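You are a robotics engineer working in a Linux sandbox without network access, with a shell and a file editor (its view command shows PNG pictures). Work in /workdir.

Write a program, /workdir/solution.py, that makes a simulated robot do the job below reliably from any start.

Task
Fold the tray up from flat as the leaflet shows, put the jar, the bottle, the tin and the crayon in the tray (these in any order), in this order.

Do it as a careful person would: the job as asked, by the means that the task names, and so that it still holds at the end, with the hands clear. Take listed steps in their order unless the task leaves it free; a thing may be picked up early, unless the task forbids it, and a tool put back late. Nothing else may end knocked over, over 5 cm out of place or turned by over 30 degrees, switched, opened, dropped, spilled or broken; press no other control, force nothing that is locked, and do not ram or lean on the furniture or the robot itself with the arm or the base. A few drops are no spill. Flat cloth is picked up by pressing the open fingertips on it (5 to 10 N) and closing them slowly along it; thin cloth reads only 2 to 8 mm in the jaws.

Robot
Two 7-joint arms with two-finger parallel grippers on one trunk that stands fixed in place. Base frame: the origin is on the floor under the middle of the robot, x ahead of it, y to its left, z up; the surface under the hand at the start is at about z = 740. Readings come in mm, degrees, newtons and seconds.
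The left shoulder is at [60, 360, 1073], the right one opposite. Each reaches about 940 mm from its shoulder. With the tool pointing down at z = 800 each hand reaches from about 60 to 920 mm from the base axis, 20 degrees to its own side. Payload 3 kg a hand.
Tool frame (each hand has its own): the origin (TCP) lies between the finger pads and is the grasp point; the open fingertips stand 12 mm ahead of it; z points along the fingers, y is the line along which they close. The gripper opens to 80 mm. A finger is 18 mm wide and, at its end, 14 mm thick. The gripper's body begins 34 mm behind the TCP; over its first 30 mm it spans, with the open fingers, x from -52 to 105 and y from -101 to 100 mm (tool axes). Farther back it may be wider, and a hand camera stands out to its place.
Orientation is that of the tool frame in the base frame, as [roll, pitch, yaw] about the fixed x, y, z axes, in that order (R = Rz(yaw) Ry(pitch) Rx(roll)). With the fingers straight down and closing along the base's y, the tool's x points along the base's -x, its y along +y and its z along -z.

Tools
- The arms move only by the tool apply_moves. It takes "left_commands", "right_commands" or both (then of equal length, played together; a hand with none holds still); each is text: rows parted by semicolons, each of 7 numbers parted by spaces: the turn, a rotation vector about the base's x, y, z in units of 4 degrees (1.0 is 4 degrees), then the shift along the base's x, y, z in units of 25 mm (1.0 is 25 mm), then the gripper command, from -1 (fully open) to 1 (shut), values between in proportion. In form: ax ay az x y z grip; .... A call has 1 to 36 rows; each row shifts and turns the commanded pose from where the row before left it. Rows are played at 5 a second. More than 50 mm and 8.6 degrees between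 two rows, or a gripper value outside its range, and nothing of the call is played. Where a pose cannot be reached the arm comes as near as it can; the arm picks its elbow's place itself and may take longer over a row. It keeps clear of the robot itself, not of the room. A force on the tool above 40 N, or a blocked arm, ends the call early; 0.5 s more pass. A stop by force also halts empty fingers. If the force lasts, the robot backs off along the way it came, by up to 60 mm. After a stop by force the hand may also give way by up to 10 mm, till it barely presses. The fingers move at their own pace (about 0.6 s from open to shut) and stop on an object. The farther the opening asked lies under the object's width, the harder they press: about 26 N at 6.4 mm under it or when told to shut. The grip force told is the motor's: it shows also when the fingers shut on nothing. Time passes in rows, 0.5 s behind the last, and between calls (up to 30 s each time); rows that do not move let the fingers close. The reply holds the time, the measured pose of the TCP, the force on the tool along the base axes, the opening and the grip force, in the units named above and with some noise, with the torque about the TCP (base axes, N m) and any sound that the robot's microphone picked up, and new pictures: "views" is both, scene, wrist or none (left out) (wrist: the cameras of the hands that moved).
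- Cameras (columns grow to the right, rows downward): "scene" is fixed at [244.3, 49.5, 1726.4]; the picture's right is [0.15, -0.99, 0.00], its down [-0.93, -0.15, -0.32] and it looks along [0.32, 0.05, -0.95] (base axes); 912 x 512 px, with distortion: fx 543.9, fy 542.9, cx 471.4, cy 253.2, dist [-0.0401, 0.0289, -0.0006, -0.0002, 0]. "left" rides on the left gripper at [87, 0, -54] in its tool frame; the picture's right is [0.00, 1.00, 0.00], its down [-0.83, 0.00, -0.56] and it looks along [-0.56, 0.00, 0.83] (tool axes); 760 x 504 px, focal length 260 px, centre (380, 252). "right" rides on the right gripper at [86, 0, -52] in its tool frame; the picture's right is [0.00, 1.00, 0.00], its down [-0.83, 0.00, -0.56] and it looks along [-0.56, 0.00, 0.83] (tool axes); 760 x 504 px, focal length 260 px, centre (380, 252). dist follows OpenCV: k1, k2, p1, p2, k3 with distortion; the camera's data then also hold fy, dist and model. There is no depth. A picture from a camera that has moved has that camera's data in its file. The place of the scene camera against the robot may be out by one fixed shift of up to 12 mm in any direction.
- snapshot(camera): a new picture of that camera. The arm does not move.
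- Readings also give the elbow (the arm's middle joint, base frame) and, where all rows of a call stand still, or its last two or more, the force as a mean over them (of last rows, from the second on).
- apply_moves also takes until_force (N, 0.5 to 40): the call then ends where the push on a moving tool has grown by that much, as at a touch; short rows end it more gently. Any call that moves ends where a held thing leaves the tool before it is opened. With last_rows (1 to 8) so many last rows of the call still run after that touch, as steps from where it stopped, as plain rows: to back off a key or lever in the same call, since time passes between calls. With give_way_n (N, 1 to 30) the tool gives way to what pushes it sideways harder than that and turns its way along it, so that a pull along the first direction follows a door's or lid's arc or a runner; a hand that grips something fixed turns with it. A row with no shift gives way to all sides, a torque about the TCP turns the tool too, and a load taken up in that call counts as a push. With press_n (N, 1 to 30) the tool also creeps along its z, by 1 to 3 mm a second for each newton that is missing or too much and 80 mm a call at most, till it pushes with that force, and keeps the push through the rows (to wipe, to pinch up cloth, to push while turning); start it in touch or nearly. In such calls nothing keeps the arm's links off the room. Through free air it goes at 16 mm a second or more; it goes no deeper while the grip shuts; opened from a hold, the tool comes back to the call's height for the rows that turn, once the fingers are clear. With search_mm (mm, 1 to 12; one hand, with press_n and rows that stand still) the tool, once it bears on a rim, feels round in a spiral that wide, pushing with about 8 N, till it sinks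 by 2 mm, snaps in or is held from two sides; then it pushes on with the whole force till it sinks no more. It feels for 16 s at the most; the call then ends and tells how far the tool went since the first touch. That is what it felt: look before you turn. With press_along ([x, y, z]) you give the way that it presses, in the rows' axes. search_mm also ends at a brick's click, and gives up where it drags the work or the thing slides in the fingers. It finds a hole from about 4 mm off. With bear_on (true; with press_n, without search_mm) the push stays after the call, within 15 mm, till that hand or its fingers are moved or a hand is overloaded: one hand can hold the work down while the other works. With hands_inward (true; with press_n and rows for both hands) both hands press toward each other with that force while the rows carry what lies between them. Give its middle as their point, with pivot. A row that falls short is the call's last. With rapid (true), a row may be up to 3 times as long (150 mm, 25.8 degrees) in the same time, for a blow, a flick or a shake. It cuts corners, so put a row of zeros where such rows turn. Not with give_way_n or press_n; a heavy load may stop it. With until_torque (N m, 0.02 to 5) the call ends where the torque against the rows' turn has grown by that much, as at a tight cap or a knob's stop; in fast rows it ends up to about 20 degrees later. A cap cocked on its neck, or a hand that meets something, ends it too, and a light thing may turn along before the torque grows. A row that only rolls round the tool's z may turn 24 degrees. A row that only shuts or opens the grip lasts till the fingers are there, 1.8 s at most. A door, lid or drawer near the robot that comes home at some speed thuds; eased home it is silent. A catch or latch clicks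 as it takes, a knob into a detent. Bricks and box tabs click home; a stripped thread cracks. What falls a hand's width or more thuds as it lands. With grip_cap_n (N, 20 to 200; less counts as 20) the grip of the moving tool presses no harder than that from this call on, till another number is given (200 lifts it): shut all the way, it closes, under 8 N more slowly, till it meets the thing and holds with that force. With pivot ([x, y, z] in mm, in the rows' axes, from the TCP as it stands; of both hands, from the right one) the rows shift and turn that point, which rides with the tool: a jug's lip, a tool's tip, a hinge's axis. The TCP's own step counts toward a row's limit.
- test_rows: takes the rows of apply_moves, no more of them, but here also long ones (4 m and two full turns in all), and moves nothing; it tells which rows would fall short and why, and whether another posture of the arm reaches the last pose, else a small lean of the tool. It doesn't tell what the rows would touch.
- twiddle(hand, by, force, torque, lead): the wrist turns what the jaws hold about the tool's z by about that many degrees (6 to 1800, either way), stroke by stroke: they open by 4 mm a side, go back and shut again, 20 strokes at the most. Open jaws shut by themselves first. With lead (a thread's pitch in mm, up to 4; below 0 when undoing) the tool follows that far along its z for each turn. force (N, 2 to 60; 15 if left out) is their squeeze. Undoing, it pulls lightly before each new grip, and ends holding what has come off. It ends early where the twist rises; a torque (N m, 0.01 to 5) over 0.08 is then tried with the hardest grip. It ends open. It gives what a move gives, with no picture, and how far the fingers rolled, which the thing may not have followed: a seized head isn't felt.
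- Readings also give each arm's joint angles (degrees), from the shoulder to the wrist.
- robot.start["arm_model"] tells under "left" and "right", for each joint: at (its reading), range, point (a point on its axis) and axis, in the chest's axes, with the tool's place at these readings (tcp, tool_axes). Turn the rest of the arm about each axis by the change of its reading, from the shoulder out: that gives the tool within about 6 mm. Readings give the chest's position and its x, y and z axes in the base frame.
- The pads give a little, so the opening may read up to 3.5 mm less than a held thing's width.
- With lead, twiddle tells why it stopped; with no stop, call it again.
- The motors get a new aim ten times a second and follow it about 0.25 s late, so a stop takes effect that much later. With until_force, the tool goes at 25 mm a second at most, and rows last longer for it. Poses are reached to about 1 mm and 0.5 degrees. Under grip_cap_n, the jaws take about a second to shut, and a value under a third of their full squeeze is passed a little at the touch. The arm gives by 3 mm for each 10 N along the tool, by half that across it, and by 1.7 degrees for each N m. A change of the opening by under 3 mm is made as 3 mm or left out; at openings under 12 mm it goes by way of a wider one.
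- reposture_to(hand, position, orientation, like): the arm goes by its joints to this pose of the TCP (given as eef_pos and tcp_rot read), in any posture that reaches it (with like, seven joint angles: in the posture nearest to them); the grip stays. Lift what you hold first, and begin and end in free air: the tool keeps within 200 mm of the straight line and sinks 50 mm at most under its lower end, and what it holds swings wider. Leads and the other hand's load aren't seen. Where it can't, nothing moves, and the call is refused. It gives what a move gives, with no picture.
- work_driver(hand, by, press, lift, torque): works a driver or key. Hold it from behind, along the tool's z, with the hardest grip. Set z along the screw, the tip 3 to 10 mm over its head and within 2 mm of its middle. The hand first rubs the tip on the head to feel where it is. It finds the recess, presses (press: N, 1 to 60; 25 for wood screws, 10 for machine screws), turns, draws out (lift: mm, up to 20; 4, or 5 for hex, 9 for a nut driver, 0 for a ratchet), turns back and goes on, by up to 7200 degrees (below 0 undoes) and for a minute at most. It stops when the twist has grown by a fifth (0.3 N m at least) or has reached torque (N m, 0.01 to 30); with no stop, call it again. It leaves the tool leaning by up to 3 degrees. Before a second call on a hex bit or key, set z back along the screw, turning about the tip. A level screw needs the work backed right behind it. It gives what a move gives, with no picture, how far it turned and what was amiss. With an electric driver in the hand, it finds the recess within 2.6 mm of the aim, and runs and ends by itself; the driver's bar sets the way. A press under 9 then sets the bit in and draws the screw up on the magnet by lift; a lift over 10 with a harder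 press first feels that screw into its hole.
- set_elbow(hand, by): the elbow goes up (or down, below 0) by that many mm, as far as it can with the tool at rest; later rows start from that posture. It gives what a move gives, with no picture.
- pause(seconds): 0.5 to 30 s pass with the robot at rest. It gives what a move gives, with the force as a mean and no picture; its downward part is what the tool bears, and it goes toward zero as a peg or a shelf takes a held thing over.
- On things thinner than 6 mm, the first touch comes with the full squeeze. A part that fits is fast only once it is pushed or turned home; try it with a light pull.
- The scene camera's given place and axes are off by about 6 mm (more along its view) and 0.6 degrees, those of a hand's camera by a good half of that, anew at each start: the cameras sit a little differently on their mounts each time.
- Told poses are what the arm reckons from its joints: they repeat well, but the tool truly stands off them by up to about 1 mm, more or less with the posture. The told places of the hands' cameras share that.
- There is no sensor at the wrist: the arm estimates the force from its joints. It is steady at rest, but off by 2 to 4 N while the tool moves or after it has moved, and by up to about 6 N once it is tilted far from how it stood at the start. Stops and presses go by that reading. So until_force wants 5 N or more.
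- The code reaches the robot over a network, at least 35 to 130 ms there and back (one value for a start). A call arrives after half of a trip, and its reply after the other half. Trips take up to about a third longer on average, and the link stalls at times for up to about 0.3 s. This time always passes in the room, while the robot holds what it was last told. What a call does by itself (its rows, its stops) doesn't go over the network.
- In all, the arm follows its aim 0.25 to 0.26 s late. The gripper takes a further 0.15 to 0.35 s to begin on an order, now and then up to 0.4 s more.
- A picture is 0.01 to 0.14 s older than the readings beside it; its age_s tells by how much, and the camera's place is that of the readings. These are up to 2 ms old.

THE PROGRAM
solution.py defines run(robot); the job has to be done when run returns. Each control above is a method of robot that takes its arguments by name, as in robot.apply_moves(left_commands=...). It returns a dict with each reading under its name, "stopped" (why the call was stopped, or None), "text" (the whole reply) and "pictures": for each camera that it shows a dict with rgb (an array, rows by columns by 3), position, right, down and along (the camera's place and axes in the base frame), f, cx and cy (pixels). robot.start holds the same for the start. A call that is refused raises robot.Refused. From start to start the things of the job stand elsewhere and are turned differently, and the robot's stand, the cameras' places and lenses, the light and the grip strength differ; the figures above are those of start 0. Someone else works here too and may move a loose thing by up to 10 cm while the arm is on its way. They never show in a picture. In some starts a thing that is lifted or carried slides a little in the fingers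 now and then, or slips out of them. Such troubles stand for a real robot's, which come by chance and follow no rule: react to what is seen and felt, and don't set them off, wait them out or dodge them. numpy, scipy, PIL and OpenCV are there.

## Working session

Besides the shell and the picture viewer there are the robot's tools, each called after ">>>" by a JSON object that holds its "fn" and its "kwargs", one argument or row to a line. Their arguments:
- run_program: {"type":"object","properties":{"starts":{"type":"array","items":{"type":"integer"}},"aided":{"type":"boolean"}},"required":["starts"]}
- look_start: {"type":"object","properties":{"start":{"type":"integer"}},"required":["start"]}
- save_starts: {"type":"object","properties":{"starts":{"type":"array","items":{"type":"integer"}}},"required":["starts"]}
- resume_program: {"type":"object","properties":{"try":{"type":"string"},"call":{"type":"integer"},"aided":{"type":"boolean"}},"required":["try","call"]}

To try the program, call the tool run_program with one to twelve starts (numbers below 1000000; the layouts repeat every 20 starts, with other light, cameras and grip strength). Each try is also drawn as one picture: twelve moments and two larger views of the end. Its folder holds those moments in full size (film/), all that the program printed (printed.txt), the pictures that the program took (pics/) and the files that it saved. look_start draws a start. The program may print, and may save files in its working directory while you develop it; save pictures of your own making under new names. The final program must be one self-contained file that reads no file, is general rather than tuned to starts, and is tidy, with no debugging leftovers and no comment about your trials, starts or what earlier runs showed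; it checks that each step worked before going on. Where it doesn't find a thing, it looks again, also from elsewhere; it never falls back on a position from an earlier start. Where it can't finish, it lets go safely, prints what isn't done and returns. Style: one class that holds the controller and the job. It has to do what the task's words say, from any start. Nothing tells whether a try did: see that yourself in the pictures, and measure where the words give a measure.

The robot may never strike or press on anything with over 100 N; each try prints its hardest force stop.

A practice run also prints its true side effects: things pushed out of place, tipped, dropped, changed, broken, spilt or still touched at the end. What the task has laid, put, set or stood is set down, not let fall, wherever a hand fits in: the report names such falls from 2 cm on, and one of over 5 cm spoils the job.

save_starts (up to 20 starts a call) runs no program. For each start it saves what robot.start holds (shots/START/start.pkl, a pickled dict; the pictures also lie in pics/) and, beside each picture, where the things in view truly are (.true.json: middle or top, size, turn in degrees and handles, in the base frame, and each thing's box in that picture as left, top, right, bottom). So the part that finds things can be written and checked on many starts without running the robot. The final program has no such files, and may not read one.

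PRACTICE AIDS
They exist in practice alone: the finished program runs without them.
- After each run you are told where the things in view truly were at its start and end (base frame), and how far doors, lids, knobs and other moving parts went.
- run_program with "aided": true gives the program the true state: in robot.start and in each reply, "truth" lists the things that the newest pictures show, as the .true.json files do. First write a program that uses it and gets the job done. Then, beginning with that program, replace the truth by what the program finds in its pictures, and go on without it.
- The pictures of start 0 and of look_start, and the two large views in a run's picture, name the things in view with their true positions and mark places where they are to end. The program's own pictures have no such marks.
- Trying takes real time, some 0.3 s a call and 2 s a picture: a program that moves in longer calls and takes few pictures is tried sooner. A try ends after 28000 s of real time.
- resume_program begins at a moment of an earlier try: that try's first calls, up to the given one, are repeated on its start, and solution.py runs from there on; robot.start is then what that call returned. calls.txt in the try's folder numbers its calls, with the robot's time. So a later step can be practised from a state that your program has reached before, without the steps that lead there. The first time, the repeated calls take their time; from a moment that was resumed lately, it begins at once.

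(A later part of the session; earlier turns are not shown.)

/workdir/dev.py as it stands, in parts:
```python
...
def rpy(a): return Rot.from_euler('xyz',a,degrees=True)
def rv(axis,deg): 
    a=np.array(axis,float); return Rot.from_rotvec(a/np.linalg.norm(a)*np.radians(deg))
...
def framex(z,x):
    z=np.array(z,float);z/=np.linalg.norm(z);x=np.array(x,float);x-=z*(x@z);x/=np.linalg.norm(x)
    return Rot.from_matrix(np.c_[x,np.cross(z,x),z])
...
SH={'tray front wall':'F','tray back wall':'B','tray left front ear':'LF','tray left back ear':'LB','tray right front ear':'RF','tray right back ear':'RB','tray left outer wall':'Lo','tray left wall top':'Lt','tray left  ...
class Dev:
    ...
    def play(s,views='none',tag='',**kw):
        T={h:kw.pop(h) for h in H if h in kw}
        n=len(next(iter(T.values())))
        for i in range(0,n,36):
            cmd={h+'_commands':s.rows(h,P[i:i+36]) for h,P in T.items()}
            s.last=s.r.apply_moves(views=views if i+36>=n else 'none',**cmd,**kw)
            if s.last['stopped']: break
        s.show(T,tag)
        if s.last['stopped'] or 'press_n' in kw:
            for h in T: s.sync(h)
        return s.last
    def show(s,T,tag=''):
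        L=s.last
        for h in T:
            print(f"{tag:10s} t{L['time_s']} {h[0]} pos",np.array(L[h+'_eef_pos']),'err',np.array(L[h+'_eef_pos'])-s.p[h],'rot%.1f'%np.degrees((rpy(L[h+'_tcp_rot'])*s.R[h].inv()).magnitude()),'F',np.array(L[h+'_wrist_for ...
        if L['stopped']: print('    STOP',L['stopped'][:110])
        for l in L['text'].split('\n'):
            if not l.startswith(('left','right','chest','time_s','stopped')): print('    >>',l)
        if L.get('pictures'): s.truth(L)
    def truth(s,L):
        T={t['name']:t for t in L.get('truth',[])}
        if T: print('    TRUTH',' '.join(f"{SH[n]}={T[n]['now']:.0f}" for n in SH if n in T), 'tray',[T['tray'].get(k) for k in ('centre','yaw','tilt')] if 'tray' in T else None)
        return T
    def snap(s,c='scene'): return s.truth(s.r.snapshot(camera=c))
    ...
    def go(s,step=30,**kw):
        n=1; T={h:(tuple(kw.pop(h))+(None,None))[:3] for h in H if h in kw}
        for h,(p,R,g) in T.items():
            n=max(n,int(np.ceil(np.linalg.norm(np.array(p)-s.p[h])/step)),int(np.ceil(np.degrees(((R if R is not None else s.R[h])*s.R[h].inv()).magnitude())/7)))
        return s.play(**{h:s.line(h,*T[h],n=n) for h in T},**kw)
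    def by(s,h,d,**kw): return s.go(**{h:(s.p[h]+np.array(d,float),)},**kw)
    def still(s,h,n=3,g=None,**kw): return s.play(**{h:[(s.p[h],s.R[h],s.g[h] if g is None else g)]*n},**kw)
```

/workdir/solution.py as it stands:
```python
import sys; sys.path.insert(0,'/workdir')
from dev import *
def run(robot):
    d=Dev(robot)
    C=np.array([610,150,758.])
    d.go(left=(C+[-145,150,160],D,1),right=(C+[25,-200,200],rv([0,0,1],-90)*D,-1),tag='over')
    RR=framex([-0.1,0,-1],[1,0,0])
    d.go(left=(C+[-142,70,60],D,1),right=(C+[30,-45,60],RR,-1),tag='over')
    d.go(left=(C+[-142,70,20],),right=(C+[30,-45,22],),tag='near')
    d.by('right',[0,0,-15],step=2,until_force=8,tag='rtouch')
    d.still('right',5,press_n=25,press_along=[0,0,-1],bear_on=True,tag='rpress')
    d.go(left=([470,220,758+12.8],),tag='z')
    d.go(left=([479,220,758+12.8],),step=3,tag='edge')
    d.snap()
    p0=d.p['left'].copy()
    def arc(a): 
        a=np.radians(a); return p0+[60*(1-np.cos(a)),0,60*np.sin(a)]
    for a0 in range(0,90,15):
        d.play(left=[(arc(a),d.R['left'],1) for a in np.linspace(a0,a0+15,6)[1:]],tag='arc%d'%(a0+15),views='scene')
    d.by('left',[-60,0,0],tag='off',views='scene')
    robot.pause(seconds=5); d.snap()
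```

>>> {"fn": "run_program", "kwargs": {
  "starts": [0],
  "aided": true
}}

```text
start 0: the program ran to its end; ended at 29 s after 17 calls; force stops 0; side effects: none; picture: runs/006_start0/film.png
truly, at the start (base frame, mm): tray middle [610.0, 150.0, 759.0], turned -90.0 degrees; jar middle [660.0, 481.0, 784.0], turned -46.0 degrees; tray inside top [614.0, 150.0, 761.0], turned -90.0 degrees; bottle middle [771.0, -107.0, 784.0], turned 103.0 degrees; tin middle [570.0, 428.0, 770.0], turned -179.0 degrees; crayon middle [523.0, -148.0, 767.0], turned 35.0 degrees; tray left inner wall middle [610.0, 352.0, 759.0], turned to 0.0 degrees (shut 90.0, open 0.0); tray left wall top middle [610.0, 320.0, 759.0], turned to 0.0 degrees (shut 90.0, open 0.0); tray left front ear middle [516.0, 285.0, 759.0], turned to 0.0 degrees (shut 90.0, open 0.0); tray left outer wall middle [610.0, 287.0, 759.0], turned to 0.0 degrees (shut 90.0, open 0.0); tray right inner wall middle [610.0, -52.0, 759.0], turned to 0.0 degrees (shut 90.0, open 0.0); tray left back ear middle [704.0, 285.0, 759.0], turned to 0.0 degrees (shut 90.0, open 0.0); tray right wall top middle [610.0, -20.0, 759.0], turned to 0.0 degrees (shut 90.0, open 0.0); tray right outer wall middle [610.0, 12.0, 759.0], turned to 0.0 degrees (shut 90.0, open 0.0); tray right front ear middle [516.0, 15.0, 759.0], turned to 0.0 degrees (shut 90.0, open 0.0); tray front wall middle [514.0, 150.0, 759.0], turned to 0.0 degrees (shut 90.0, open 0.0)
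truly, at the end (base frame, mm): tray middle [610.0, 150.0, 759.0], turned -90.0 degrees; jar middle [660.0, 481.0, 784.0], turned -46.0 degrees; tray inside top [614.0, 150.0, 761.0], turned -90.0 degrees; bottle middle [771.0, -107.0, 784.0], turned 103.0 degrees; tin middle [570.0, 428.0, 770.0], turned -179.0 degrees; crayon middle [523.0, -148.0, 767.0], turned 35.0 degrees; tray right outer wall middle [610.0, 12.0, 759.0], turned to 0.0 degrees (shut 90.0, open 0.0); tray right wall top middle [610.0, -20.0, 759.0], turned to 0.0 degrees (shut 90.0, open 0.0); tray right inner wall middle [610.0, -52.0, 759.0], turned to 0.0 degrees (shut 90.0, open 0.0); tray right back ear middle [704.0, 15.0, 759.0], turned to 0.0 degrees (shut 90.0, open 0.0); tray right front ear middle [516.0, 15.0, 759.0], turned to 0.0 degrees (shut 90.0, open 0.0); tray left front ear middle [516.0, 285.0, 759.0], turned to 0.0 degrees (shut 90.0, open 0.0); touch-up tray board middle [635.0, 150.0, 749.0], turned -90.0 degrees; tray back wall middle [706.0, 150.0, 759.0], turned to 0.0 degrees (shut 90.0, open 0.0); tray front wall middle [514.0, 150.0, 759.0], turned to 0.0 degrees (shut 90.0, open 0.0); tray left outer wall middle [610.0, 287.0, 759.0], turned to 0.0 degrees (shut 90.0, open 0.0)
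truly, parts that move: tray left inner wall turns from 90 (shut) to 0 (open) degrees: 0 at the start, 0 to 0 on the way, 0 at the end; tray left wall top turns from 90 (shut) to 0 (open) degrees: 0 at the start, 0 to 0 on the way, 0 at the end; tray left front ear turns from 90 (shut) to 0 (open) degrees: 0 at the start, 0 to 0 on the way, 0 at the end; tray left outer wall turns from 90 (shut) to 0 (open) degrees: 0 at the start, 0 to 0 on the way, 0 at the end; tray right inner wall turns from 90 (shut) to 0 (open) degrees: 0 at the start, 0 to 0 on the way, 0 at the end; tray left back ear turns from 90 (shut) to 0 (open) degrees: 0 at the start, 0 to 0 on the way, 0 at the end; tray right wall top turns from 90 (shut) to 0 (open) degrees: 0 at the start, 0 to 0 on the way, 0 at the end; tray right outer wall turns from 90 (shut) to 0 (open) degrees: 0 at the start, 0 to 0 on the way, 0 at the end
over       t3.2 l pos [465.2 300.2 918. ] err [0.2 0.2 0. ] rot0.1 F [-0.1 -0.7  0.6] op 0.0
over       t3.2 r pos [634.4 -49.2 958.6] err [-0.6  0.8  0.6] rot0.1 F [ 1.9 -0.5  3. ] op 79.9
over       t5.2 l pos [465.3 269.2 879.5] err [-2.7 49.2 61.5] rot0.0 F [ 0.7 -0.5  0.5] op 0.0
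over       t5.2 r pos [635.4   5.7 909.1] err [ -4.6 -99.3  91.1] rot58.9 F [ 0.7 -1.1  1.5] op 79.9
near       t6.4 l pos [465.5 269.5 839.3] err [-2.5 49.5 61.3] rot0.1 F [-0.8 -1.8 -1.9] op 0.0
near       t6.4 r pos [636.2   5.2 871.1] err [ -3.8 -99.8  91.1] rot58.9 F [ 1.6 -0.3  1.2] op 79.9
rtouch     t8.6 r pos [635.8   5.4 855.6] err [ -4.2 -99.6  90.6] rot58.8 F [ 2.2 -1.4  2.7] op 79.9
rpress     t10.2 r pos [636.    5.6 829.8] err [ -4.  -99.4  64.8] rot58.8 F [ 0.8 -0.4  2.6] op 79.9
z          t11.1 l pos [467.5 269.7 832.8] err [-2.5 49.7 62. ] rot0.0 F [ 0.2 -2.  -0.1] op 0.0
edge       t12.3 l pos [476.9 270.1 831.9] err [-2.1 50.1 61.1] rot0.1 F [ 1.6 -0.7 -1. ] op 0.0
    TRUTH F=0 LF=0 RF=0 RB=0 Lo=0 Lt=0 Ro=0 Rt=0 Ri=0 tray [[610.0, 150.0, 759.0], -90.0, 0]
arc15      t14.0 l pos [478.8 269.8 848. ] err [-2.2 49.8 61.7] rot0.0 F [ 0.1  0.6 -2. ] op 0.0
    TRUTH F=0 LF=0 RF=0 RB=0 Lo=0 Lt=0 Ro=0 Rt=0 Ri=0 tray [[610.0, 150.0, 759.0], -90.0, 0]
arc30      t15.7 l pos [484.4 269.7 862.3] err [-2.6 49.7 61.5] rot0.0 F [-1.7 -0.1 -2.5] op 0.0
    TRUTH F=0 LF=0 RF=0 RB=0 Lo=0 Lt=0 Ro=0 Rt=0 Ri=0 tray [[610.0, 150.0, 759.0], -90.0, 0]
arc45      t17.3 l pos [494.1 269.6 874.5] err [-2.5 49.6 61.3] rot0.1 F [-1.5 -0.6 -2.4] op 0.0
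    TRUTH F=0 LF=0 RF=0 RB=0 Lo=0 Lt=0 Ro=0 Rt=0 Ri=0 tray [[610.0, 150.0, 759.0], -90.0, 0]
arc60      t19.0 l pos [506.7 269.4 884.5] err [-2.3 49.4 61.7] rot0.1 F [-1.5  0.9 -0.8] op 0.0
    TRUTH B=0 LF=0 RF=0 RB=0 Lo=0 Lt=0 Ro=0 Rt=0 Ri=0 tray [[610.0, 150.0, 759.0], -90.0, 0]
arc75      t20.6 l pos [521.1 269.6 889.6] err [-2.4 49.6 60.8] rot0.1 F [ 0.4 -1.   0. ] op 0.0
    TRUTH B=0 LF=0 RF=0 RB=0 Lo=0 Lt=0 Ro=0 Rt=0 Ri=0 tray [[610.0, 150.0, 759.0], -90.0, 0]
arc90      t22.3 l pos [536.4 269.2 891.9] err [-2.6 49.2 61.1] rot0.1 F [-1.3 -1.2 -0.6] op 0.0
    TRUTH B=0 LF=0 RF=0 RB=0 Lo=0 Lt=0 Ro=0 Rt=0 Ri=0 tray [[610.0, 150.0, 759.0], -90.0, 0]
off        t23.4 l pos [476.1 270.1 892.1] err [-2.9 50.1 61.3] rot0.1 F [-1.4 -2.3 -0.9] op 0.0
    TRUTH F=0 B=0 LF=0 RF=0 RB=0 Lo=0 Ro=0 Rt=0 Ri=0 tray [[610.0, 150.0, 759.0], -90.0, 0]
    TRUTH F=0 B=0 LF=0 RF=0 RB=0 Lo=0 Ro=0 Rt=0 Ri=0 tray [[610.0, 150.0, 759.0], -90.0, 0]
```

```bash
cd /workdir; python3 - <<'EOF'
s=open('dev.py').read()
s=s.replace("if not l.startswith(('left','right','chest','time_s','stopped')): print('    >>',l)","if l.split(':')[0] not in L and not l.startswith('stopped'): print('    >>',l[:300])")
s=s.replace("        if L['stopped']: print('    STOP'","""        for k in L:
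            if not any(w in k for w in ('stopped','text','time_s','eef_pos','tcp_rot','wrist_','opening','grasp_force','joint angles','elbow','allow a turn','chest','truth','pictures')): print('    KEY',k,L[k])
        if L['stopped']: print('    STOP'""")
s=s.replace("        if s.last['stopped'] or 'press_n' in kw:","""        if not s.last['stopped'] and 'press_n' not in kw and 'give_way_n' not in kw and max(np.linalg.norm(s.p[h]-s.last[h+'_eef_pos']) for h in T)>15:
            print(s.last['text']); s.snap(); raise SystemExit('fell short')
        if s.last['stopped'] or 'press_n' in kw:""")
open('dev.py','w').write(s)
s=open('solution.py').read()
s=s.replace("rv([0,0,1],-90)*D","rv([0,0,1],90)*D")
open('solution.py','w').write(s)
EOF
```

```text
(no output)
```

>>> {"fn": "run_program", "kwargs": {
  "starts": [0],
  "aided": true
}}

```text
start 0: the program crashed; ended at 22 s after 15 calls; force stops 0; side effects: touch up is still touched; picture: runs/007_start0/film.png
truly, at the start (base frame, mm): tray middle [610.0, 150.0, 759.0], turned -90.0 degrees; jar middle [660.0, 481.0, 784.0], turned -46.0 degrees; tray inside top [614.0, 150.0, 761.0], turned -90.0 degrees; bottle middle [771.0, -107.0, 784.0], turned 103.0 degrees; tin middle [570.0, 428.0, 770.0], turned -179.0 degrees; crayon middle [523.0, -148.0, 767.0], turned 35.0 degrees; tray left inner wall middle [610.0, 352.0, 759.0], turned to 0.0 degrees (shut 90.0, open 0.0); tray left wall top middle [610.0, 320.0, 759.0], turned to 0.0 degrees (shut 90.0, open 0.0); tray left front ear middle [516.0, 285.0, 759.0], turned to 0.0 degrees (shut 90.0, open 0.0); tray left outer wall middle [610.0, 287.0, 759.0], turned to 0.0 degrees (shut 90.0, open 0.0); tray right inner wall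 middle [610.0, -52.0, 759.0], turned to 0.0 degrees (shut 90.0, open 0.0); tray left back ear middle [704.0, 285.0, 759.0], turned to 0.0 degrees (shut 90.0, open 0.0); tray right wall top middle [610.0, -20.0, 759.0], turned to 0.0 degrees (shut 90.0, open 0.0); tray right outer wall middle [610.0, 12.0, 759.0], turned to 0.0 degrees (shut 90.0, open 0.0); tray right front ear middle [516.0, 15.0, 759.0], turned to 0.0 degrees (shut 90.0, open 0.0); tray front wall middle [514.0, 150.0, 759.0], turned to 0.0 degrees (shut 90.0, open 0.0)
truly, at the end (base frame, mm): tray middle [612.0, 152.0, 759.0], turned -90.0 degrees; jar middle [660.0, 481.0, 784.0], turned -46.0 degrees; tray inside top [616.0, 152.0, 761.0], turned -90.0 degrees; bottle middle [771.0, -107.0, 784.0], turned 103.0 degrees; tin middle [570.0, 428.0, 770.0], turned -179.0 degrees; crayon middle [523.0, -148.0, 767.0], turned 35.0 degrees; touch-up tray board middle [635.0, 150.0, 749.0], turned -90.0 degrees; tray back wall middle [708.0, 152.0, 759.0], turned to 0.0 degrees (shut 90.0, open 0.0); tray left front ear middle [518.0, 286.0, 760.0], turned to 0.0 degrees (shut 90.0, open 0.0); tray front wall middle [517.0, 152.0, 759.0], turned to 0.0 degrees (shut 90.0, open 0.0); tray right outer wall middle [612.0, 14.0, 759.0], turned to 0.0 degrees (shut 90.0, open 0.0); tray right back ear middle [707.0, 17.0, 759.0], turned to 0.0 degrees (shut 90.0, open 0.0); tray right wall top middle [612.0, -18.0, 760.0], turned to -0.0 degrees (shut 90.0, open 0.0); tray left outer wall middle [612.0, 289.0, 760.0], turned to 0.0 degrees (shut 90.0, open 0.0); tray right front ear middle [518.0, 17.0, 759.0], turned to 0.0 degrees (shut 90.0, open 0.0); tray left wall top middle [612.0, 321.0, 760.0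], turned to -0.0 degrees (shut 90.0, open 0.0)
truly, parts that move: tray left inner wall turns from 90 (shut) to 0 (open) degrees: 0 at the start, 0 to 0 on the way, 0 at the end; tray left wall top turns from 90 (shut) to 0 (open) degrees: 0 at the start, 0 to 0 on the way, -0 at the end; tray left front ear turns from 90 (shut) to 0 (open) degrees: 0 at the start, 0 to 0 on the way, 0 at the end; tray left outer wall turns from 90 (shut) to 0 (open) degrees: 0 at the start, 0 to 0 on the way, 0 at the end; tray right inner wall turns from 90 (shut) to 0 (open) degrees: 0 at the start, 0 to 0 on the way, -0 at the end; tray left back ear turns from 90 (shut) to 0 (open) degrees: 0 at the start, 0 to 0 on the way, 0 at the end; tray right wall top turns from 90 (shut) to 0 (open) degrees: 0 at the start, 0 to 0 on the way, -0 at the end; tray right outer wall turns from 90 (shut) to 0 (open) degrees: 0 at the start, 0 to 0 on the way, 0 at the end
 759.0], -90.0, 0]
arc30      t16.6 l pos [485.4 219.1 801.3] err [-1.6 -0.9  0.5] rot0.0 F [-1.  -2.9 -0.9] op 0.0
    KEY right_still pressing with 25
    TRUTH F=0 B=0 LF=0 RF=0 RB=0 Lo=0 Ro=0 Rt=-0 Ri=-0 tray [[612.0, 151.0, 759.0], -90.0, 0]
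arc45      t18.3 l pos [495.4 219.9 814. ] err [-1.2 -0.1  0.8] rot0.0 F [-1.2 -1.3  0.1] op 0.0
    KEY right_still pressing with 25
    TRUTH F=0 B=0 LF=0 RF=0 RB=0 Lo=0 Ro=0 Rt=-0 Ri=-0 tray [[612.0, 151.0, 759.0], -90.0, 0]
arc60      t19.9 l pos [507.7 219.7 823.1] err [-1.3 -0.3  0.3] rot0.0 F [-0.2  0.1  0.6] op 0.0
    KEY right_still pressing with 25
    TRUTH F=0 B=0 LF=0 RF=0 RB=0 Lo=0 Lt=-0 Ro=0 Rt=-0 tray [[612.0, 152.0, 759.0], -90.0, 0]
arc75      t21.2 l pos [511.2 219.8 825.4] err [-12.3  -0.2  -3.4] rot0.0 F [ 0.9  0.2 -0.9] op 0.0
    KEY left hand out of reach, approached as far as the arm can row 3 (row 3: the arm would meet the other arm; short by 3.0 mm and 0.0 degrees)
    KEY right_still pressing with 25
    TRUTH F=0 B=0 LF=0 RF=0 RB=0 Lo=0 Lt=-0 Ro=0 Rt=-0 tray [[612.0, 152.0, 759.0], -90.0, 0]
arc90      t22.0 l pos [511.2 219.8 825.4] err [-27.8  -0.2  -5.4] rot0.0 F [ 0.9  0.2 -0.9] op 0.0
    KEY left hand out of reach, approached as far as the arm can row 1 (row 1: the arm would meet the other arm; short by 3.0 mm and 0.0 degrees)
    KEY right_still pressing with 25
    TRUTH F=0 B=0 LF=0 RF=0 RB=0 Lo=0 Lt=-0 Ro=0 Rt=-0 tray [[612.0, 152.0, 759.0], -90.0, 0]
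time_s: 22.0
left_eef_pos: [511.2, 219.8, 825.4]
left_tcp_rot: [180.0, 0.0, 180.0]
left_wrist_force: [0.9, 0.2, -0.9]
left_wrist_torque: [-0.15, 0.04, -0.14]
left_opening: 0.0
left_grasp_force: 20.6
left_joint angles: [3.5, 15.7, 12.4, 142.3, -8.7, 22.6, 23.5]
left_elbow: [221.9, 332.1, 1355.2]
left hand out of reach, approached as far as the arm can: row 1 (row 1: the arm would meet the other arm; short by 3.0 mm and 0.0 degrees)
right_eef_pos: [642.0, 107.0, 773.6]
right_tcp_rot: [-179.9, 5.1, -0.1]
right_wrist_force: [-4.7, -4.6, 24.2]
right_still pressing with: 25
right_wrist_torque: [0.05, -0.17, -0.03]
right_opening: 79.9
right_grasp_force: 0.2
right_joint angles: [22.0, 64.8, 25.4, 65.0, -23.4, 59.1, -132.3]
right_elbow: [341.0, -208.0, 1140.0]
left joints allow a turn about the tool's z of: [120.0, 0.0]
chest position: [-0.6, -0.1, 1073.0]
chest axes: [[1.0, 0.0, 0.0006], [0.0, 1.0, 0.0001], [-0.0006, -0.0001, 1.0]]
    TRUTH F=0 B=0 LF=0 RF=0 RB=0 Lo=0 Lt=-0 Ro=0 Rt=-0 tray [[612.0, 152.0, 759.0], -90.0, 0]
fell short
```

```bash
cd /workdir; head -16 runs/007_start0/printed.txt | cut -c1-160; ls runs/007_start0/film
```

```text
over       t3.3 l pos [464.7 300.9 917.9] err [-0.3  0.9 -0.1] rot0.0 F [ 0.9 -0.3  0.6] op 0.0
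over       t3.3 r pos [634.8 -49.3 958.6] err [-0.2  0.7  0.6] rot0.2 F [ 2.  -1.3  3. ] op 79.9
over       t6.5 l pos [467.1 219.6 817.9] err [-0.9 -0.4 -0.1] rot0.1 F [ 0.1 -1.1 -0.9] op 0.0
over       t6.5 r pos [640.8 105.2 818.7] err [0.8 0.2 0.7] rot0.1 F [ 0.4 -1.3  0.7] op 79.9
near       t7.6 l pos [466.8 219.5 778.2] err [-1.2 -0.5  0.2] rot0.0 F [ 0.9 -1.4  0. ] op 0.0
near       t7.6 r pos [639.8 105.  780.3] err [-0.2  0.   0.3] rot0.1 F [2.7 1.5 2.3] op 79.9
rtouch     t9.5 r pos [640.  105.3 774. ] err [0.  0.3 9. ] rot0.1 F [ 0.3 -0.6  2.5] op 79.9
    STOP stopped in row 7 (right hand): the force on the tool changed by as much as was asked; the commanded pose now l
rpress     t11.1 r pos [641.6 106.7 773.6] err [ 1.6  1.4 -0.4] rot0.7 F [-6.3 -5.9 24.8] op 79.9
    KEY left_mean force [0.63, -1.09, -0.73]
    KEY right_mean force [-5.1, -5.32, 20.61]
    KEY right_still pressing with 25
z          t11.9 l pos [468.4 220.1 771.4] err [-1.6  0.1  0.6] rot0.0 F [ 1.4 -0.7 -0.3] op 0.0
    KEY right_still pressing with 25
edge       t13.2 l pos [477.6 219.3 771.7] err [-1.4 -0.7  0.9] rot0.0 F [ 1.4  0.4 -0.6] op 0.0
    KEY right_still pressing with 25
00_0s.png
01_7s.png
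02_12s.png
03_13s.png
04_15s.png
05_17s.png
06_18s.png
07_20s.png
08_21s.png
09_22s.png
10_22s.png
11_22s.png
```

View /workdir/runs/007_start0/film.png

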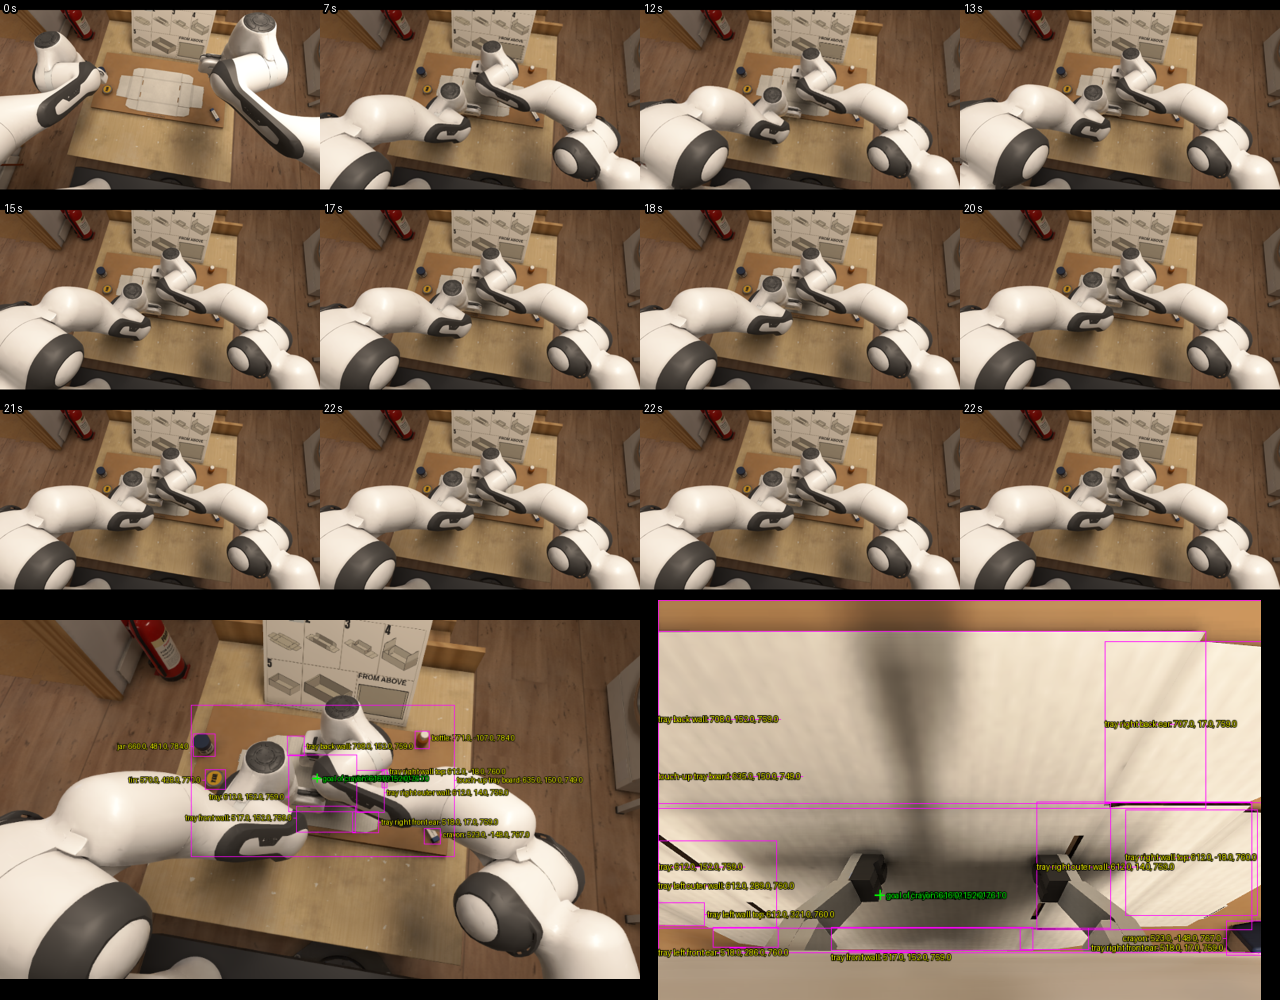

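```bash
cd /workdir; sed -i "s/'allow a turn',/'allow a turn','mean force','still pressing',/" dev.py; cat > solution.py <<'EOF'
import sys; sys.path.insert(0,'/workdir')
from dev import *
def run(robot):
    d=Dev(robot)
    C=np.array([610,150,758.])
    d.go(left=(C+[-145,150,160],D,1),right=(C+[25,-200,200],rv([0,0,1],90)*D,-1),tag='over')
    RR=framex([-0.25,0,-1],[1,0,0])
    d.go(left=(C+[-142,90,60],D,1),right=(C+[45,-50,60],RR,-1),tag='over')
    d.go(left=(C+[-142,90,20],),right=(C+[45,-50,22],),tag='near')
    d.by('right',[0,0,-15],step=2,until_force=8,tag='rtouch')
    d.still('right',5,press_n=25,press_along=[0,0,-1],bear_on=True,tag='rpress')
    d.go(left=([475,240,758+12.3],),step=3,tag='z')
    d.still('left',8,press_n=6,press_along=[1,0,0],tag='edge')
    d.snap()
    for k in range(3):
        d.by('left',[0,0,8],step=1,press_n=6,press_along=[1,0,0],tag='up',views='scene')
    p0=d.p['left'].copy(); a1=np.degrees(np.arcsin(24/60))
    def arc(a): 
        f=lambda a:np.array([60*(1-np.cos(np.radians(a))),0,60*np.sin(np.radians(a))])
        return p0+f(a)-f(a1)
    for a0 in range(30,90,15):
        d.play(left=[(arc(a),rv([0,1,0],-(a-22)/4)*D,1) for a in np.linspace(a0,a0+15,6)[1:]],tag='arc%d'%(a0+15),views='scene')
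    d.by('left',[-60,0,0],tag='off',views='scene')
    robot.pause(seconds=5); d.snap()
EOF
```

```text
(no output)
```

>>> {"fn": "run_program", "kwargs": {
  "starts": [0],
  "aided": true
}}

```text
start 0: the program ran to its end; ended at 34 s after 18 calls; force stops 1, the hardest at 40 N; side effects: touch up is still touched; picture: runs/008_start0/film.png
truly, at the start (base frame, mm): tray middle [610.0, 150.0, 759.0], turned -90.0 degrees; jar middle [660.0, 481.0, 784.0], turned -46.0 degrees; tray inside top [614.0, 150.0, 761.0], turned -90.0 degrees; bottle middle [771.0, -107.0, 784.0], turned 103.0 degrees; tin middle [570.0, 428.0, 770.0], turned -179.0 degrees; crayon middle [523.0, -148.0, 767.0], turned 35.0 degrees; tray left inner wall middle [610.0, 352.0, 759.0], turned to 0.0 degrees (shut 90.0, open 0.0); tray left wall top middle [610.0, 320.0, 759.0], turned to 0.0 degrees (shut 90.0, open 0.0); tray left front ear middle [516.0, 285.0, 759.0], turned to 0.0 degrees (shut 90.0, open 0.0); tray left outer wall middle [610.0, 287.0, 759.0], turned to 0.0 degrees (shut 90.0, open 0.0); tray right inner wall middle [610.0, -52.0, 759.0], turned to 0.0 degrees (shut 90.0, open 0.0); tray left back ear middle [704.0, 285.0, 759.0], turned to 0.0 degrees (shut 90.0, open 0.0); tray right wall top middle [610.0, -20.0, 759.0], turned to 0.0 degrees (shut 90.0, open 0.0); tray right outer wall middle [610.0, 12.0, 759.0], turned to 0.0 degrees (shut 90.0, open 0.0); tray right front ear middle [516.0, 15.0, 759.0], turned to 0.0 degrees (shut 90.0, open 0.0); tray front wall middle [514.0, 150.0, 759.0], turned to 0.0 degrees (shut 90.0, open 0.0)
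truly, at the end (base frame, mm): tray middle [612.0, 151.0, 759.0], turned -90.0 degrees; jar middle [660.0, 481.0, 784.0], turned -46.0 degrees; tray inside top [616.0, 151.0, 761.0], turned -90.0 degrees; bottle middle [771.0, -107.0, 784.0], turned 103.0 degrees; tin middle [570.0, 428.0, 770.0], turned -179.0 degrees; crayon middle [523.0, -148.0, 767.0], turned 35.0 degrees; touch-up tray board middle [635.0, 150.0, 749.0], turned -90.0 degrees; tray back wall middle [708.0, 151.0, 760.0], turned to 0.0 degrees (shut 90.0, open 0.0); tray left front ear middle [518.0, 286.0, 760.0], turned to -0.0 degrees (shut 90.0, open 0.0); tray right outer wall middle [612.0, 14.0, 760.0], turned to 0.0 degrees (shut 90.0, open 0.0); tray right back ear middle [707.0, 17.0, 760.0], turned to 0.0 degrees (shut 90.0, open 0.0); tray front wall middle [517.0, 151.0, 760.0], turned to 0.0 degrees (shut 90.0, open 0.0); tray right wall top middle [612.0, -19.0, 760.0], turned to -0.0 degrees (shut 90.0, open 0.0); tray left outer wall middle [612.0, 289.0, 759.0], turned to 0.0 degrees (shut 90.0, open 0.0); tray right inner wall middle [612.0, -50.0, 760.0], turned to -0.0 degrees (shut 90.0, open 0.0); tray left wall top middle [612.0, 321.0, 759.0], turned to -0.0 degrees (shut 90.0, open 0.0)
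truly, parts that move: tray left inner wall turns from 90 (shut) to 0 (open) degrees: 0 at the start, 0 to 0 on the way, -0 at the end; tray left wall top turns from 90 (shut) to 0 (open) degrees: 0 at the start, 0 to 0 on the way, -0 at the end; tray left front ear turns from 90 (shut) to 0 (open) degrees: 0 at the start, 0 to 0 on the way, -0 at the end; tray left outer wall turns from 90 (shut) to 0 (open) degrees: 0 at the start, 0 to 0 on the way, 0 at the end; tray right inner wall turns from 90 (shut) to 0 (open) degrees: 0 at the start, 0 to 0 on the way, -0 at the end; tray left back ear turns from 90 (shut) to 0 (open) degrees: 0 at the start, 0 to 0 on the way, 0 at the end; tray right wall top turns from 90 (shut) to 0 (open) degrees: 0 at the start, 0 to 0 on the way, -0 at the end; tray right outer wall turns from 90 (shut) to 0 (open) degrees: 0 at the start, 0 to 0 on the way, 0 at the end
.7] err [ 1.   0.8 -0.1] rot0.5 F [-6.4 -4.5 25.1] op 79.9
z          t12.6 l pos [473.7 240.7 770.5] err [-1.3  0.7  0.2] rot0.0 F [-1.8  0.5  3.7] op 0.0
edge       t13.8 l pos [476.6 241.  771.2] err [1.6 1.  0.9] rot0.1 F [-0.1  0.5 -0.5] op 0.0
    KEY stops so far 1, the hardest at 40 N
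    STOP stopped in row 3 (left hand): the force on the tool passed its limit at 40 N (the readings are from after the 
    TRUTH F=-0 B=0 LF=-0 RB=0 Lo=0 Lt=-0 Ro=0 Rt=-0 Ri=-0 tray [[612.0, 151.0, 759.0], -90.0, 0]
up         t16.1 l pos [482.2 240.9 778. ] err [ 5.6 -0.1 -1.2] rot0.1 F [-2.1 -1.3  0. ] op 0.0
    KEY stops so far 1, the hardest at 40 N
    TRUTH F=0 B=0 LF=-0 RB=0 Lo=0 Lt=-0 Ro=0 Rt=-0 Ri=-0 tray [[612.0, 151.0, 759.0], -90.0, 0]
up         t18.4 l pos [488.7 241.  786.1] err [6.5 0.1 0.1] rot0.0 F [-1.1 -0.5 -0.2] op 0.0
    KEY stops so far 1, the hardest at 40 N
    TRUTH F=0 B=0 LF=-0 RB=0 Lo=0 Lt=-0 Ro=0 Rt=-0 Ri=-0 tray [[612.0, 151.0, 759.0], -90.0, 0]
up         t20.6 l pos [500.8 241.1 794.1] err [12.1  0.1  0. ] rot0.0 F [ 0.5 -0.9  0.1] op 0.0
    KEY stops so far 1, the hardest at 40 N
    TRUTH F=0 B=0 LF=-0 RB=0 Lo=0 Lt=-0 Ro=0 Rt=-0 Ri=-0 tray [[612.0, 151.0, 759.0], -90.0, 0]
arc45      t22.3 l pos [513.2 241.  813. ] err [-0.2 -0.1  0.5] rot0.1 F [-0.2 -1.3 -1.1] op 0.0
    KEY stops so far 1, the hardest at 40 N
    TRUTH F=0 B=0 LF=-0 RB=0 Lo=0 Lt=-0 Ro=0 Rt=-0 Ri=-0 tray [[612.0, 151.0, 759.0], -90.0, 0]
arc60      t24.1 l pos [525.9 240.8 822.1] err [ 0.1 -0.3  0. ] rot0.3 F [-1.2 -2.   1.1] op 0.0
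    KEY stops so far 1, the hardest at 40 N
    TRUTH F=0 B=0 LF=-0 RB=0 Lo=0 Lt=-0 Li=-0 Ro=0 Rt=-0 tray [[612.0, 151.0, 759.0], -90.0, 0]
arc75      t25.9 l pos [540.8 241.  828.6] err [ 0.5 -0.1  0.5] rot0.5 F [-1.6  0.4  0.3] op 0.0
    KEY stops so far 1, the hardest at 40 N
    TRUTH F=0 B=0 LF=-0 RB=0 Lo=0 Lt=-0 Li=-0 Ro=0 Rt=-0 tray [[612.0, 151.0, 759.0], -90.0, 0]
arc90      t27.5 l pos [555.8 240.4 830. ] err [ 0.  -0.7 -0.1] rot0.4 F [-0.4 -1.6 -0.2] op 0.0
    KEY stops so far 1, the hardest at 40 N
    TRUTH F=0 B=0 LF=-0 RB=0 Lo=0 Lt=-0 Li=-0 Ro=0 Rt=-0 tray [[612.0, 151.0, 759.0], -90.0, 0]
off        t28.6 l pos [495.3 240.6 830.6] err [-0.5 -0.5  0.5] rot0.1 F [-1.2  0.6  0.9] op 0.0
    KEY stops so far 1, the hardest at 40 N
    TRUTH F=0 B=0 LF=-0 RB=0 Lo=0 Lt=-0 Ro=0 Rt=-0 Ri=-0 tray [[612.0, 151.0, 759.0], -90.0, 0]
    TRUTH F=0 B=0 LF=-0 RB=0 Lo=0 Lt=-0 Ro=0 Rt=-0 Ri=-0 tray [[612.0, 151.0, 759.0], -90.0, 0]
```

```bash
cd /workdir; sed -i "s/'allow a turn',/'allow a turn','stops so far',/" dev.py; python3 - <<'EOF'
s=open('/workdir/dev.py').read()
s=s.replace("""        if T: print('    TRUTH',' '.join(f"{SH[n]}={T[n]['now']:.0f}" for n in SH if n in T), 'tray',[T['tray'].get(k) for k in ('centre','yaw','tilt')] if 'tray' in T else None)""",
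"""        if T: print('  T',' '.join(f"{SH[n]}={T[n]['now']:.0f}" for n in SH if n in T and (abs(T[n]['now'])>0.9 or len(SH[n])==1)), '| %d %d %d y%d t%d'%(*T['tray']['centre'],T['tray']['yaw'],T['tray']['tilt']) if 'tray' in T else None)""")
s=s.replace("""print(f"{tag:10s} t{L['time_s']} {h[0]} pos",np.array(L[h+'_eef_pos']),'err',np.array(L[h+'_eef_pos'])-s.p[h],'rot%.1f'%np.degrees((rpy(L[h+'_tcp_rot'])*s.R[h].inv()).magnitude()),'F',np.array(L[h+'_wrist_force']),'op',L[h+'_opening'])""",
"""if tag: print(tag,h[0],'%.1f %.1f %.1f'%tuple(L[h+'_eef_pos']),'e %.1f %.1f %.1f'%tuple(np.array(L[h+'_eef_pos'])-s.p[h]),'F %.0f %.0f %.0f'%tuple(L[h+'_wrist_force']),'o%.0f'%L[h+'_opening'])""")
s=s.replace("print('    STOP',L['stopped'][:110])","print('  STOP',L['stopped'][11:80])")
open('/workdir/dev.py','w').write(s)
EOF
cat > solution.py <<'EOF'
import sys; sys.path.insert(0,'/workdir')
from dev import *
def run(robot):
    d=Dev(robot)
    d.go(left=([475,240,758+13.3],),step=3,tag='z')
    d.still('left',8,press_n=6,press_along=[1,0,0],tag='edge')
    d.snap()
    for k in range(3):
        d.by('left',[0,0,8],step=1,press_n=6,press_along=[1,0,0],tag='up',views='scene')
    p0=d.p['left'].copy(); a1=np.degrees(np.arcsin(24/60))
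    def arc(a): 
        f=lambda a:np.array([60*(1-np.cos(np.radians(a))),0,60*np.sin(np.radians(a))])
        return p0+f(a)-f(a1)
    for a0 in range(30,90,15):
        d.play(left=[(arc(a),rv([0,1,0],-(a-22)/4)*D,1) for a in np.linspace(a0,a0+15,6)[1:]],tag='arc%d'%(a0+15),views='scene')
    d.by('left',[-60,0,0],tag='off',views='scene')
    robot.pause(seconds=5); d.snap()
EOF
```

```text
(no output)
```

>>> {"fn": "resume_program", "kwargs": {
  "try": "008_start0",
  "call": 5,
  "aided": true
}}

```text
start 0: the program ran to its end; ended at 36 s after 13 calls; force stops 0; side effects: touch up is still touched; picture: runs/009_start0/film.png
truly, at the start (base frame, mm): tray middle [610.0, 150.0, 759.0], turned -90.0 degrees; jar middle [660.0, 481.0, 784.0], turned -46.0 degrees; tray inside top [614.0, 150.0, 761.0], turned -90.0 degrees; bottle middle [771.0, -107.0, 784.0], turned 103.0 degrees; tin middle [570.0, 428.0, 770.0], turned -179.0 degrees; crayon middle [523.0, -148.0, 767.0], turned 35.0 degrees; tray left inner wall middle [610.0, 352.0, 759.0], turned to 0.0 degrees (shut 90.0, open 0.0); tray left wall top middle [610.0, 320.0, 759.0], turned to 0.0 degrees (shut 90.0, open 0.0); tray left front ear middle [516.0, 285.0, 759.0], turned to 0.0 degrees (shut 90.0, open 0.0); tray left outer wall middle [610.0, 287.0, 759.0], turned to 0.0 degrees (shut 90.0, open 0.0); tray right inner wall middle [610.0, -52.0, 759.0], turned to 0.0 degrees (shut 90.0, open 0.0); tray left back ear middle [704.0, 285.0, 759.0], turned to 0.0 degrees (shut 90.0, open 0.0); tray right wall top middle [610.0, -20.0, 759.0], turned to 0.0 degrees (shut 90.0, open 0.0); tray right outer wall middle [610.0, 12.0, 759.0], turned to 0.0 degrees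 (shut 90.0, open 0.0); tray right front ear middle [516.0, 15.0, 759.0], turned to 0.0 degrees (shut 90.0, open 0.0); tray front wall middle [514.0, 150.0, 759.0], turned to 0.0 degrees (shut 90.0, open 0.0)
truly, at the end (base frame, mm): tray middle [615.0, 152.0, 759.0], turned -91.0 degrees; jar middle [660.0, 481.0, 784.0], turned -46.0 degrees; tray inside top [619.0, 152.0, 761.0], turned -91.0 degrees; bottle middle [771.0, -107.0, 784.0], turned 103.0 degrees; tin middle [570.0, 428.0, 770.0], turned -179.0 degrees; crayon middle [523.0, -148.0, 767.0], turned 35.0 degrees; touch-up tray board middle [635.0, 150.0, 749.0], turned -90.0 degrees; tray back wall middle [711.0, 151.0, 759.0], turned to 0.0 degrees (shut 90.0, open 0.0); tray left front ear middle [522.0, 288.0, 760.0], turned to 0.0 degrees (shut 90.0, open 0.0); tray right outer wall middle [613.0, 14.0, 759.0], turned to 0.0 degrees (shut 90.0, open 0.0); tray right back ear middle [707.0, 16.0, 759.0], turned to 0.0 degrees (shut 90.0, open 0.0); tray front wall middle [519.0, 153.0, 760.0], turned to 1.3 degrees (shut 90.0, open 0.0); tray right wall top middle [613.0, -18.0, 760.0], turned to -0.0 degrees (shut 90.0, open 0.0); tray left outer wall middle [617.0, 289.0, 760.0], turned to 0.0 degrees (shut 90.0, open 0.0); tray left wall top middle [617.0, 322.0, 760.0], turned to -0.0 degrees (shut 90.0, open 0.0); tray right inner wall middle [612.0, -50.0, 760.0], turned to -0.0 degrees (shut 90.0, open 0.0)
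truly, parts that move: tray left inner wall turns from 90 (shut) to 0 (open) degrees: 0 at the start, 0 to 0 on the way, -0 at the end; tray left wall top turns from 90 (shut) to 0 (open) degrees: 0 at the start, 0 to 0 on the way, -0 at the end; tray left front ear turns from 90 (shut) to 0 (open) degrees: 0 at the start, 0 to 0 on the way, 0 at the end; tray left outer wall turns from 90 (shut) to 0 (open) degrees: 0 at the start, 0 to 0 on the way, 0 at the end; tray right inner wall turns from 90 (shut) to 0 (open) degrees: 0 at the start, 0 to 0 on the way, -0 at the end; tray left back ear turns from 90 (shut) to 0 (open) degrees: 0 at the start, 0 to 0 on the way, 0 at the end; tray right wall top turns from 90 (shut) to 0 (open) degrees: 0 at the start, 0 to 0 on the way, -0 at the end; tray right outer wall turns from 90 (shut) to 0 (open) degrees: 0 at the start, 0 to 0 on the way, 0 at the end
z l 475.0 240.1 770.9 e 0.0 0.1 -0.4 F 1 -2 -1 o0
edge l 482.4 241.5 770.6 e 7.4 1.5 -0.7 F -6 3 -0 o0
  T F=-0 B=0 | 614 152 759 y-91 t0
up l 488.6 240.4 778.8 e 6.2 -1.1 0.2 F -1 -3 -1 o0
  T F=1 B=0 | 615 152 759 y-91 t0
up l 495.4 240.5 787.5 e 6.8 0.1 0.7 F -1 0 -1 o0
  T F=1 B=0 | 615 152 759 y-91 t0
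up l 512.0 239.8 795.4 e 16.6 -0.7 -0.1 F -1 -2 -2 o0
  T F=1 B=0 | 615 152 759 y-91 t0
arc45 l 525.2 240.2 813.9 e 0.6 0.4 0.1 F -3 -3 -1 o0
  T F=1 B=0 | 615 152 759 y-91 t0
arc60 l 537.8 240.3 823.6 e 0.8 0.5 0.2 F -2 0 0 o0
  T F=1 B=0 | 615 152 759 y-91 t0
arc75 l 552.2 240.3 828.8 e 0.7 0.5 -0.6 F 1 -1 -0 o0
  T F=1 B=0 | 615 152 759 y-91 t0
arc90 l 567.0 239.5 831.3 e 0.0 -0.3 -0.1 F 0 1 -0 o0
  T F=1 B=0 | 615 152 759 y-91 t0
off l 508.9 240.5 830.7 e 1.9 0.7 -0.7 F -1 -1 1 o0
  T F=1 B=0 | 615 152 759 y-91 t0
  T F=1 B=0 | 615 152 759 y-91 t0
```

```bash
cd /workdir; cat > solution.py <<'EOF'
import sys; sys.path.insert(0,'/workdir')
from dev import *
def run(robot):
    d=Dev(robot)
    C=np.array([610,150,758.])
    G=lambda w:1-w/40
    R0=rv([0,1,0],-1.6)*rv([0,0,1],-90)*D
    w=76
    p=C+[-126-2+w/2,0,12.5+1.9]
    d.go(left=(p+[0,0,40],R0,G(w)),right=(C+[-50,-350,300],D,-1),tag='over')
    d.go(left=(p+[0,0,4],),tag='near')
    d.by('left',[0,0,-3.5],step=1,tag='down')
    d.still('left',6,press_n=10,tag='press',views='wrist')
    w=70
    d.still('left',6,g=G(w),press_n=10,tag='close',views='wrist')
    for k in range(6):
        P=d.p['left']+d.R['left'].apply([0,0,12.5])+d.R['left'].apply([0,1,0])*(w/2+13)*np.sign(d.R['left'].apply([0,1,0])[0])
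        path=[(P+rv([0,1,0],a).apply(d.p['left']-P),rv([0,1,0],a)*d.R['left'],G(w)) for a in np.linspace(0,5,6)[1:]]
        d.play(left=path,press_n=10,press_along=[0,0,-1],tag='tilt',views='wrist')
        if k in (1,3):
            w-=3; d.still('left',4,g=G(w),press_n=10,press_along=[0,0,-1],tag='close')
    d.snap()
    d.still('left',4,g=-1,tag='open',views='wrist')
    d.by('left',[0,0,80],tag='off',views='both')
    robot.pause(seconds=5); d.snap()
EOF
```

```text
(no output)
```

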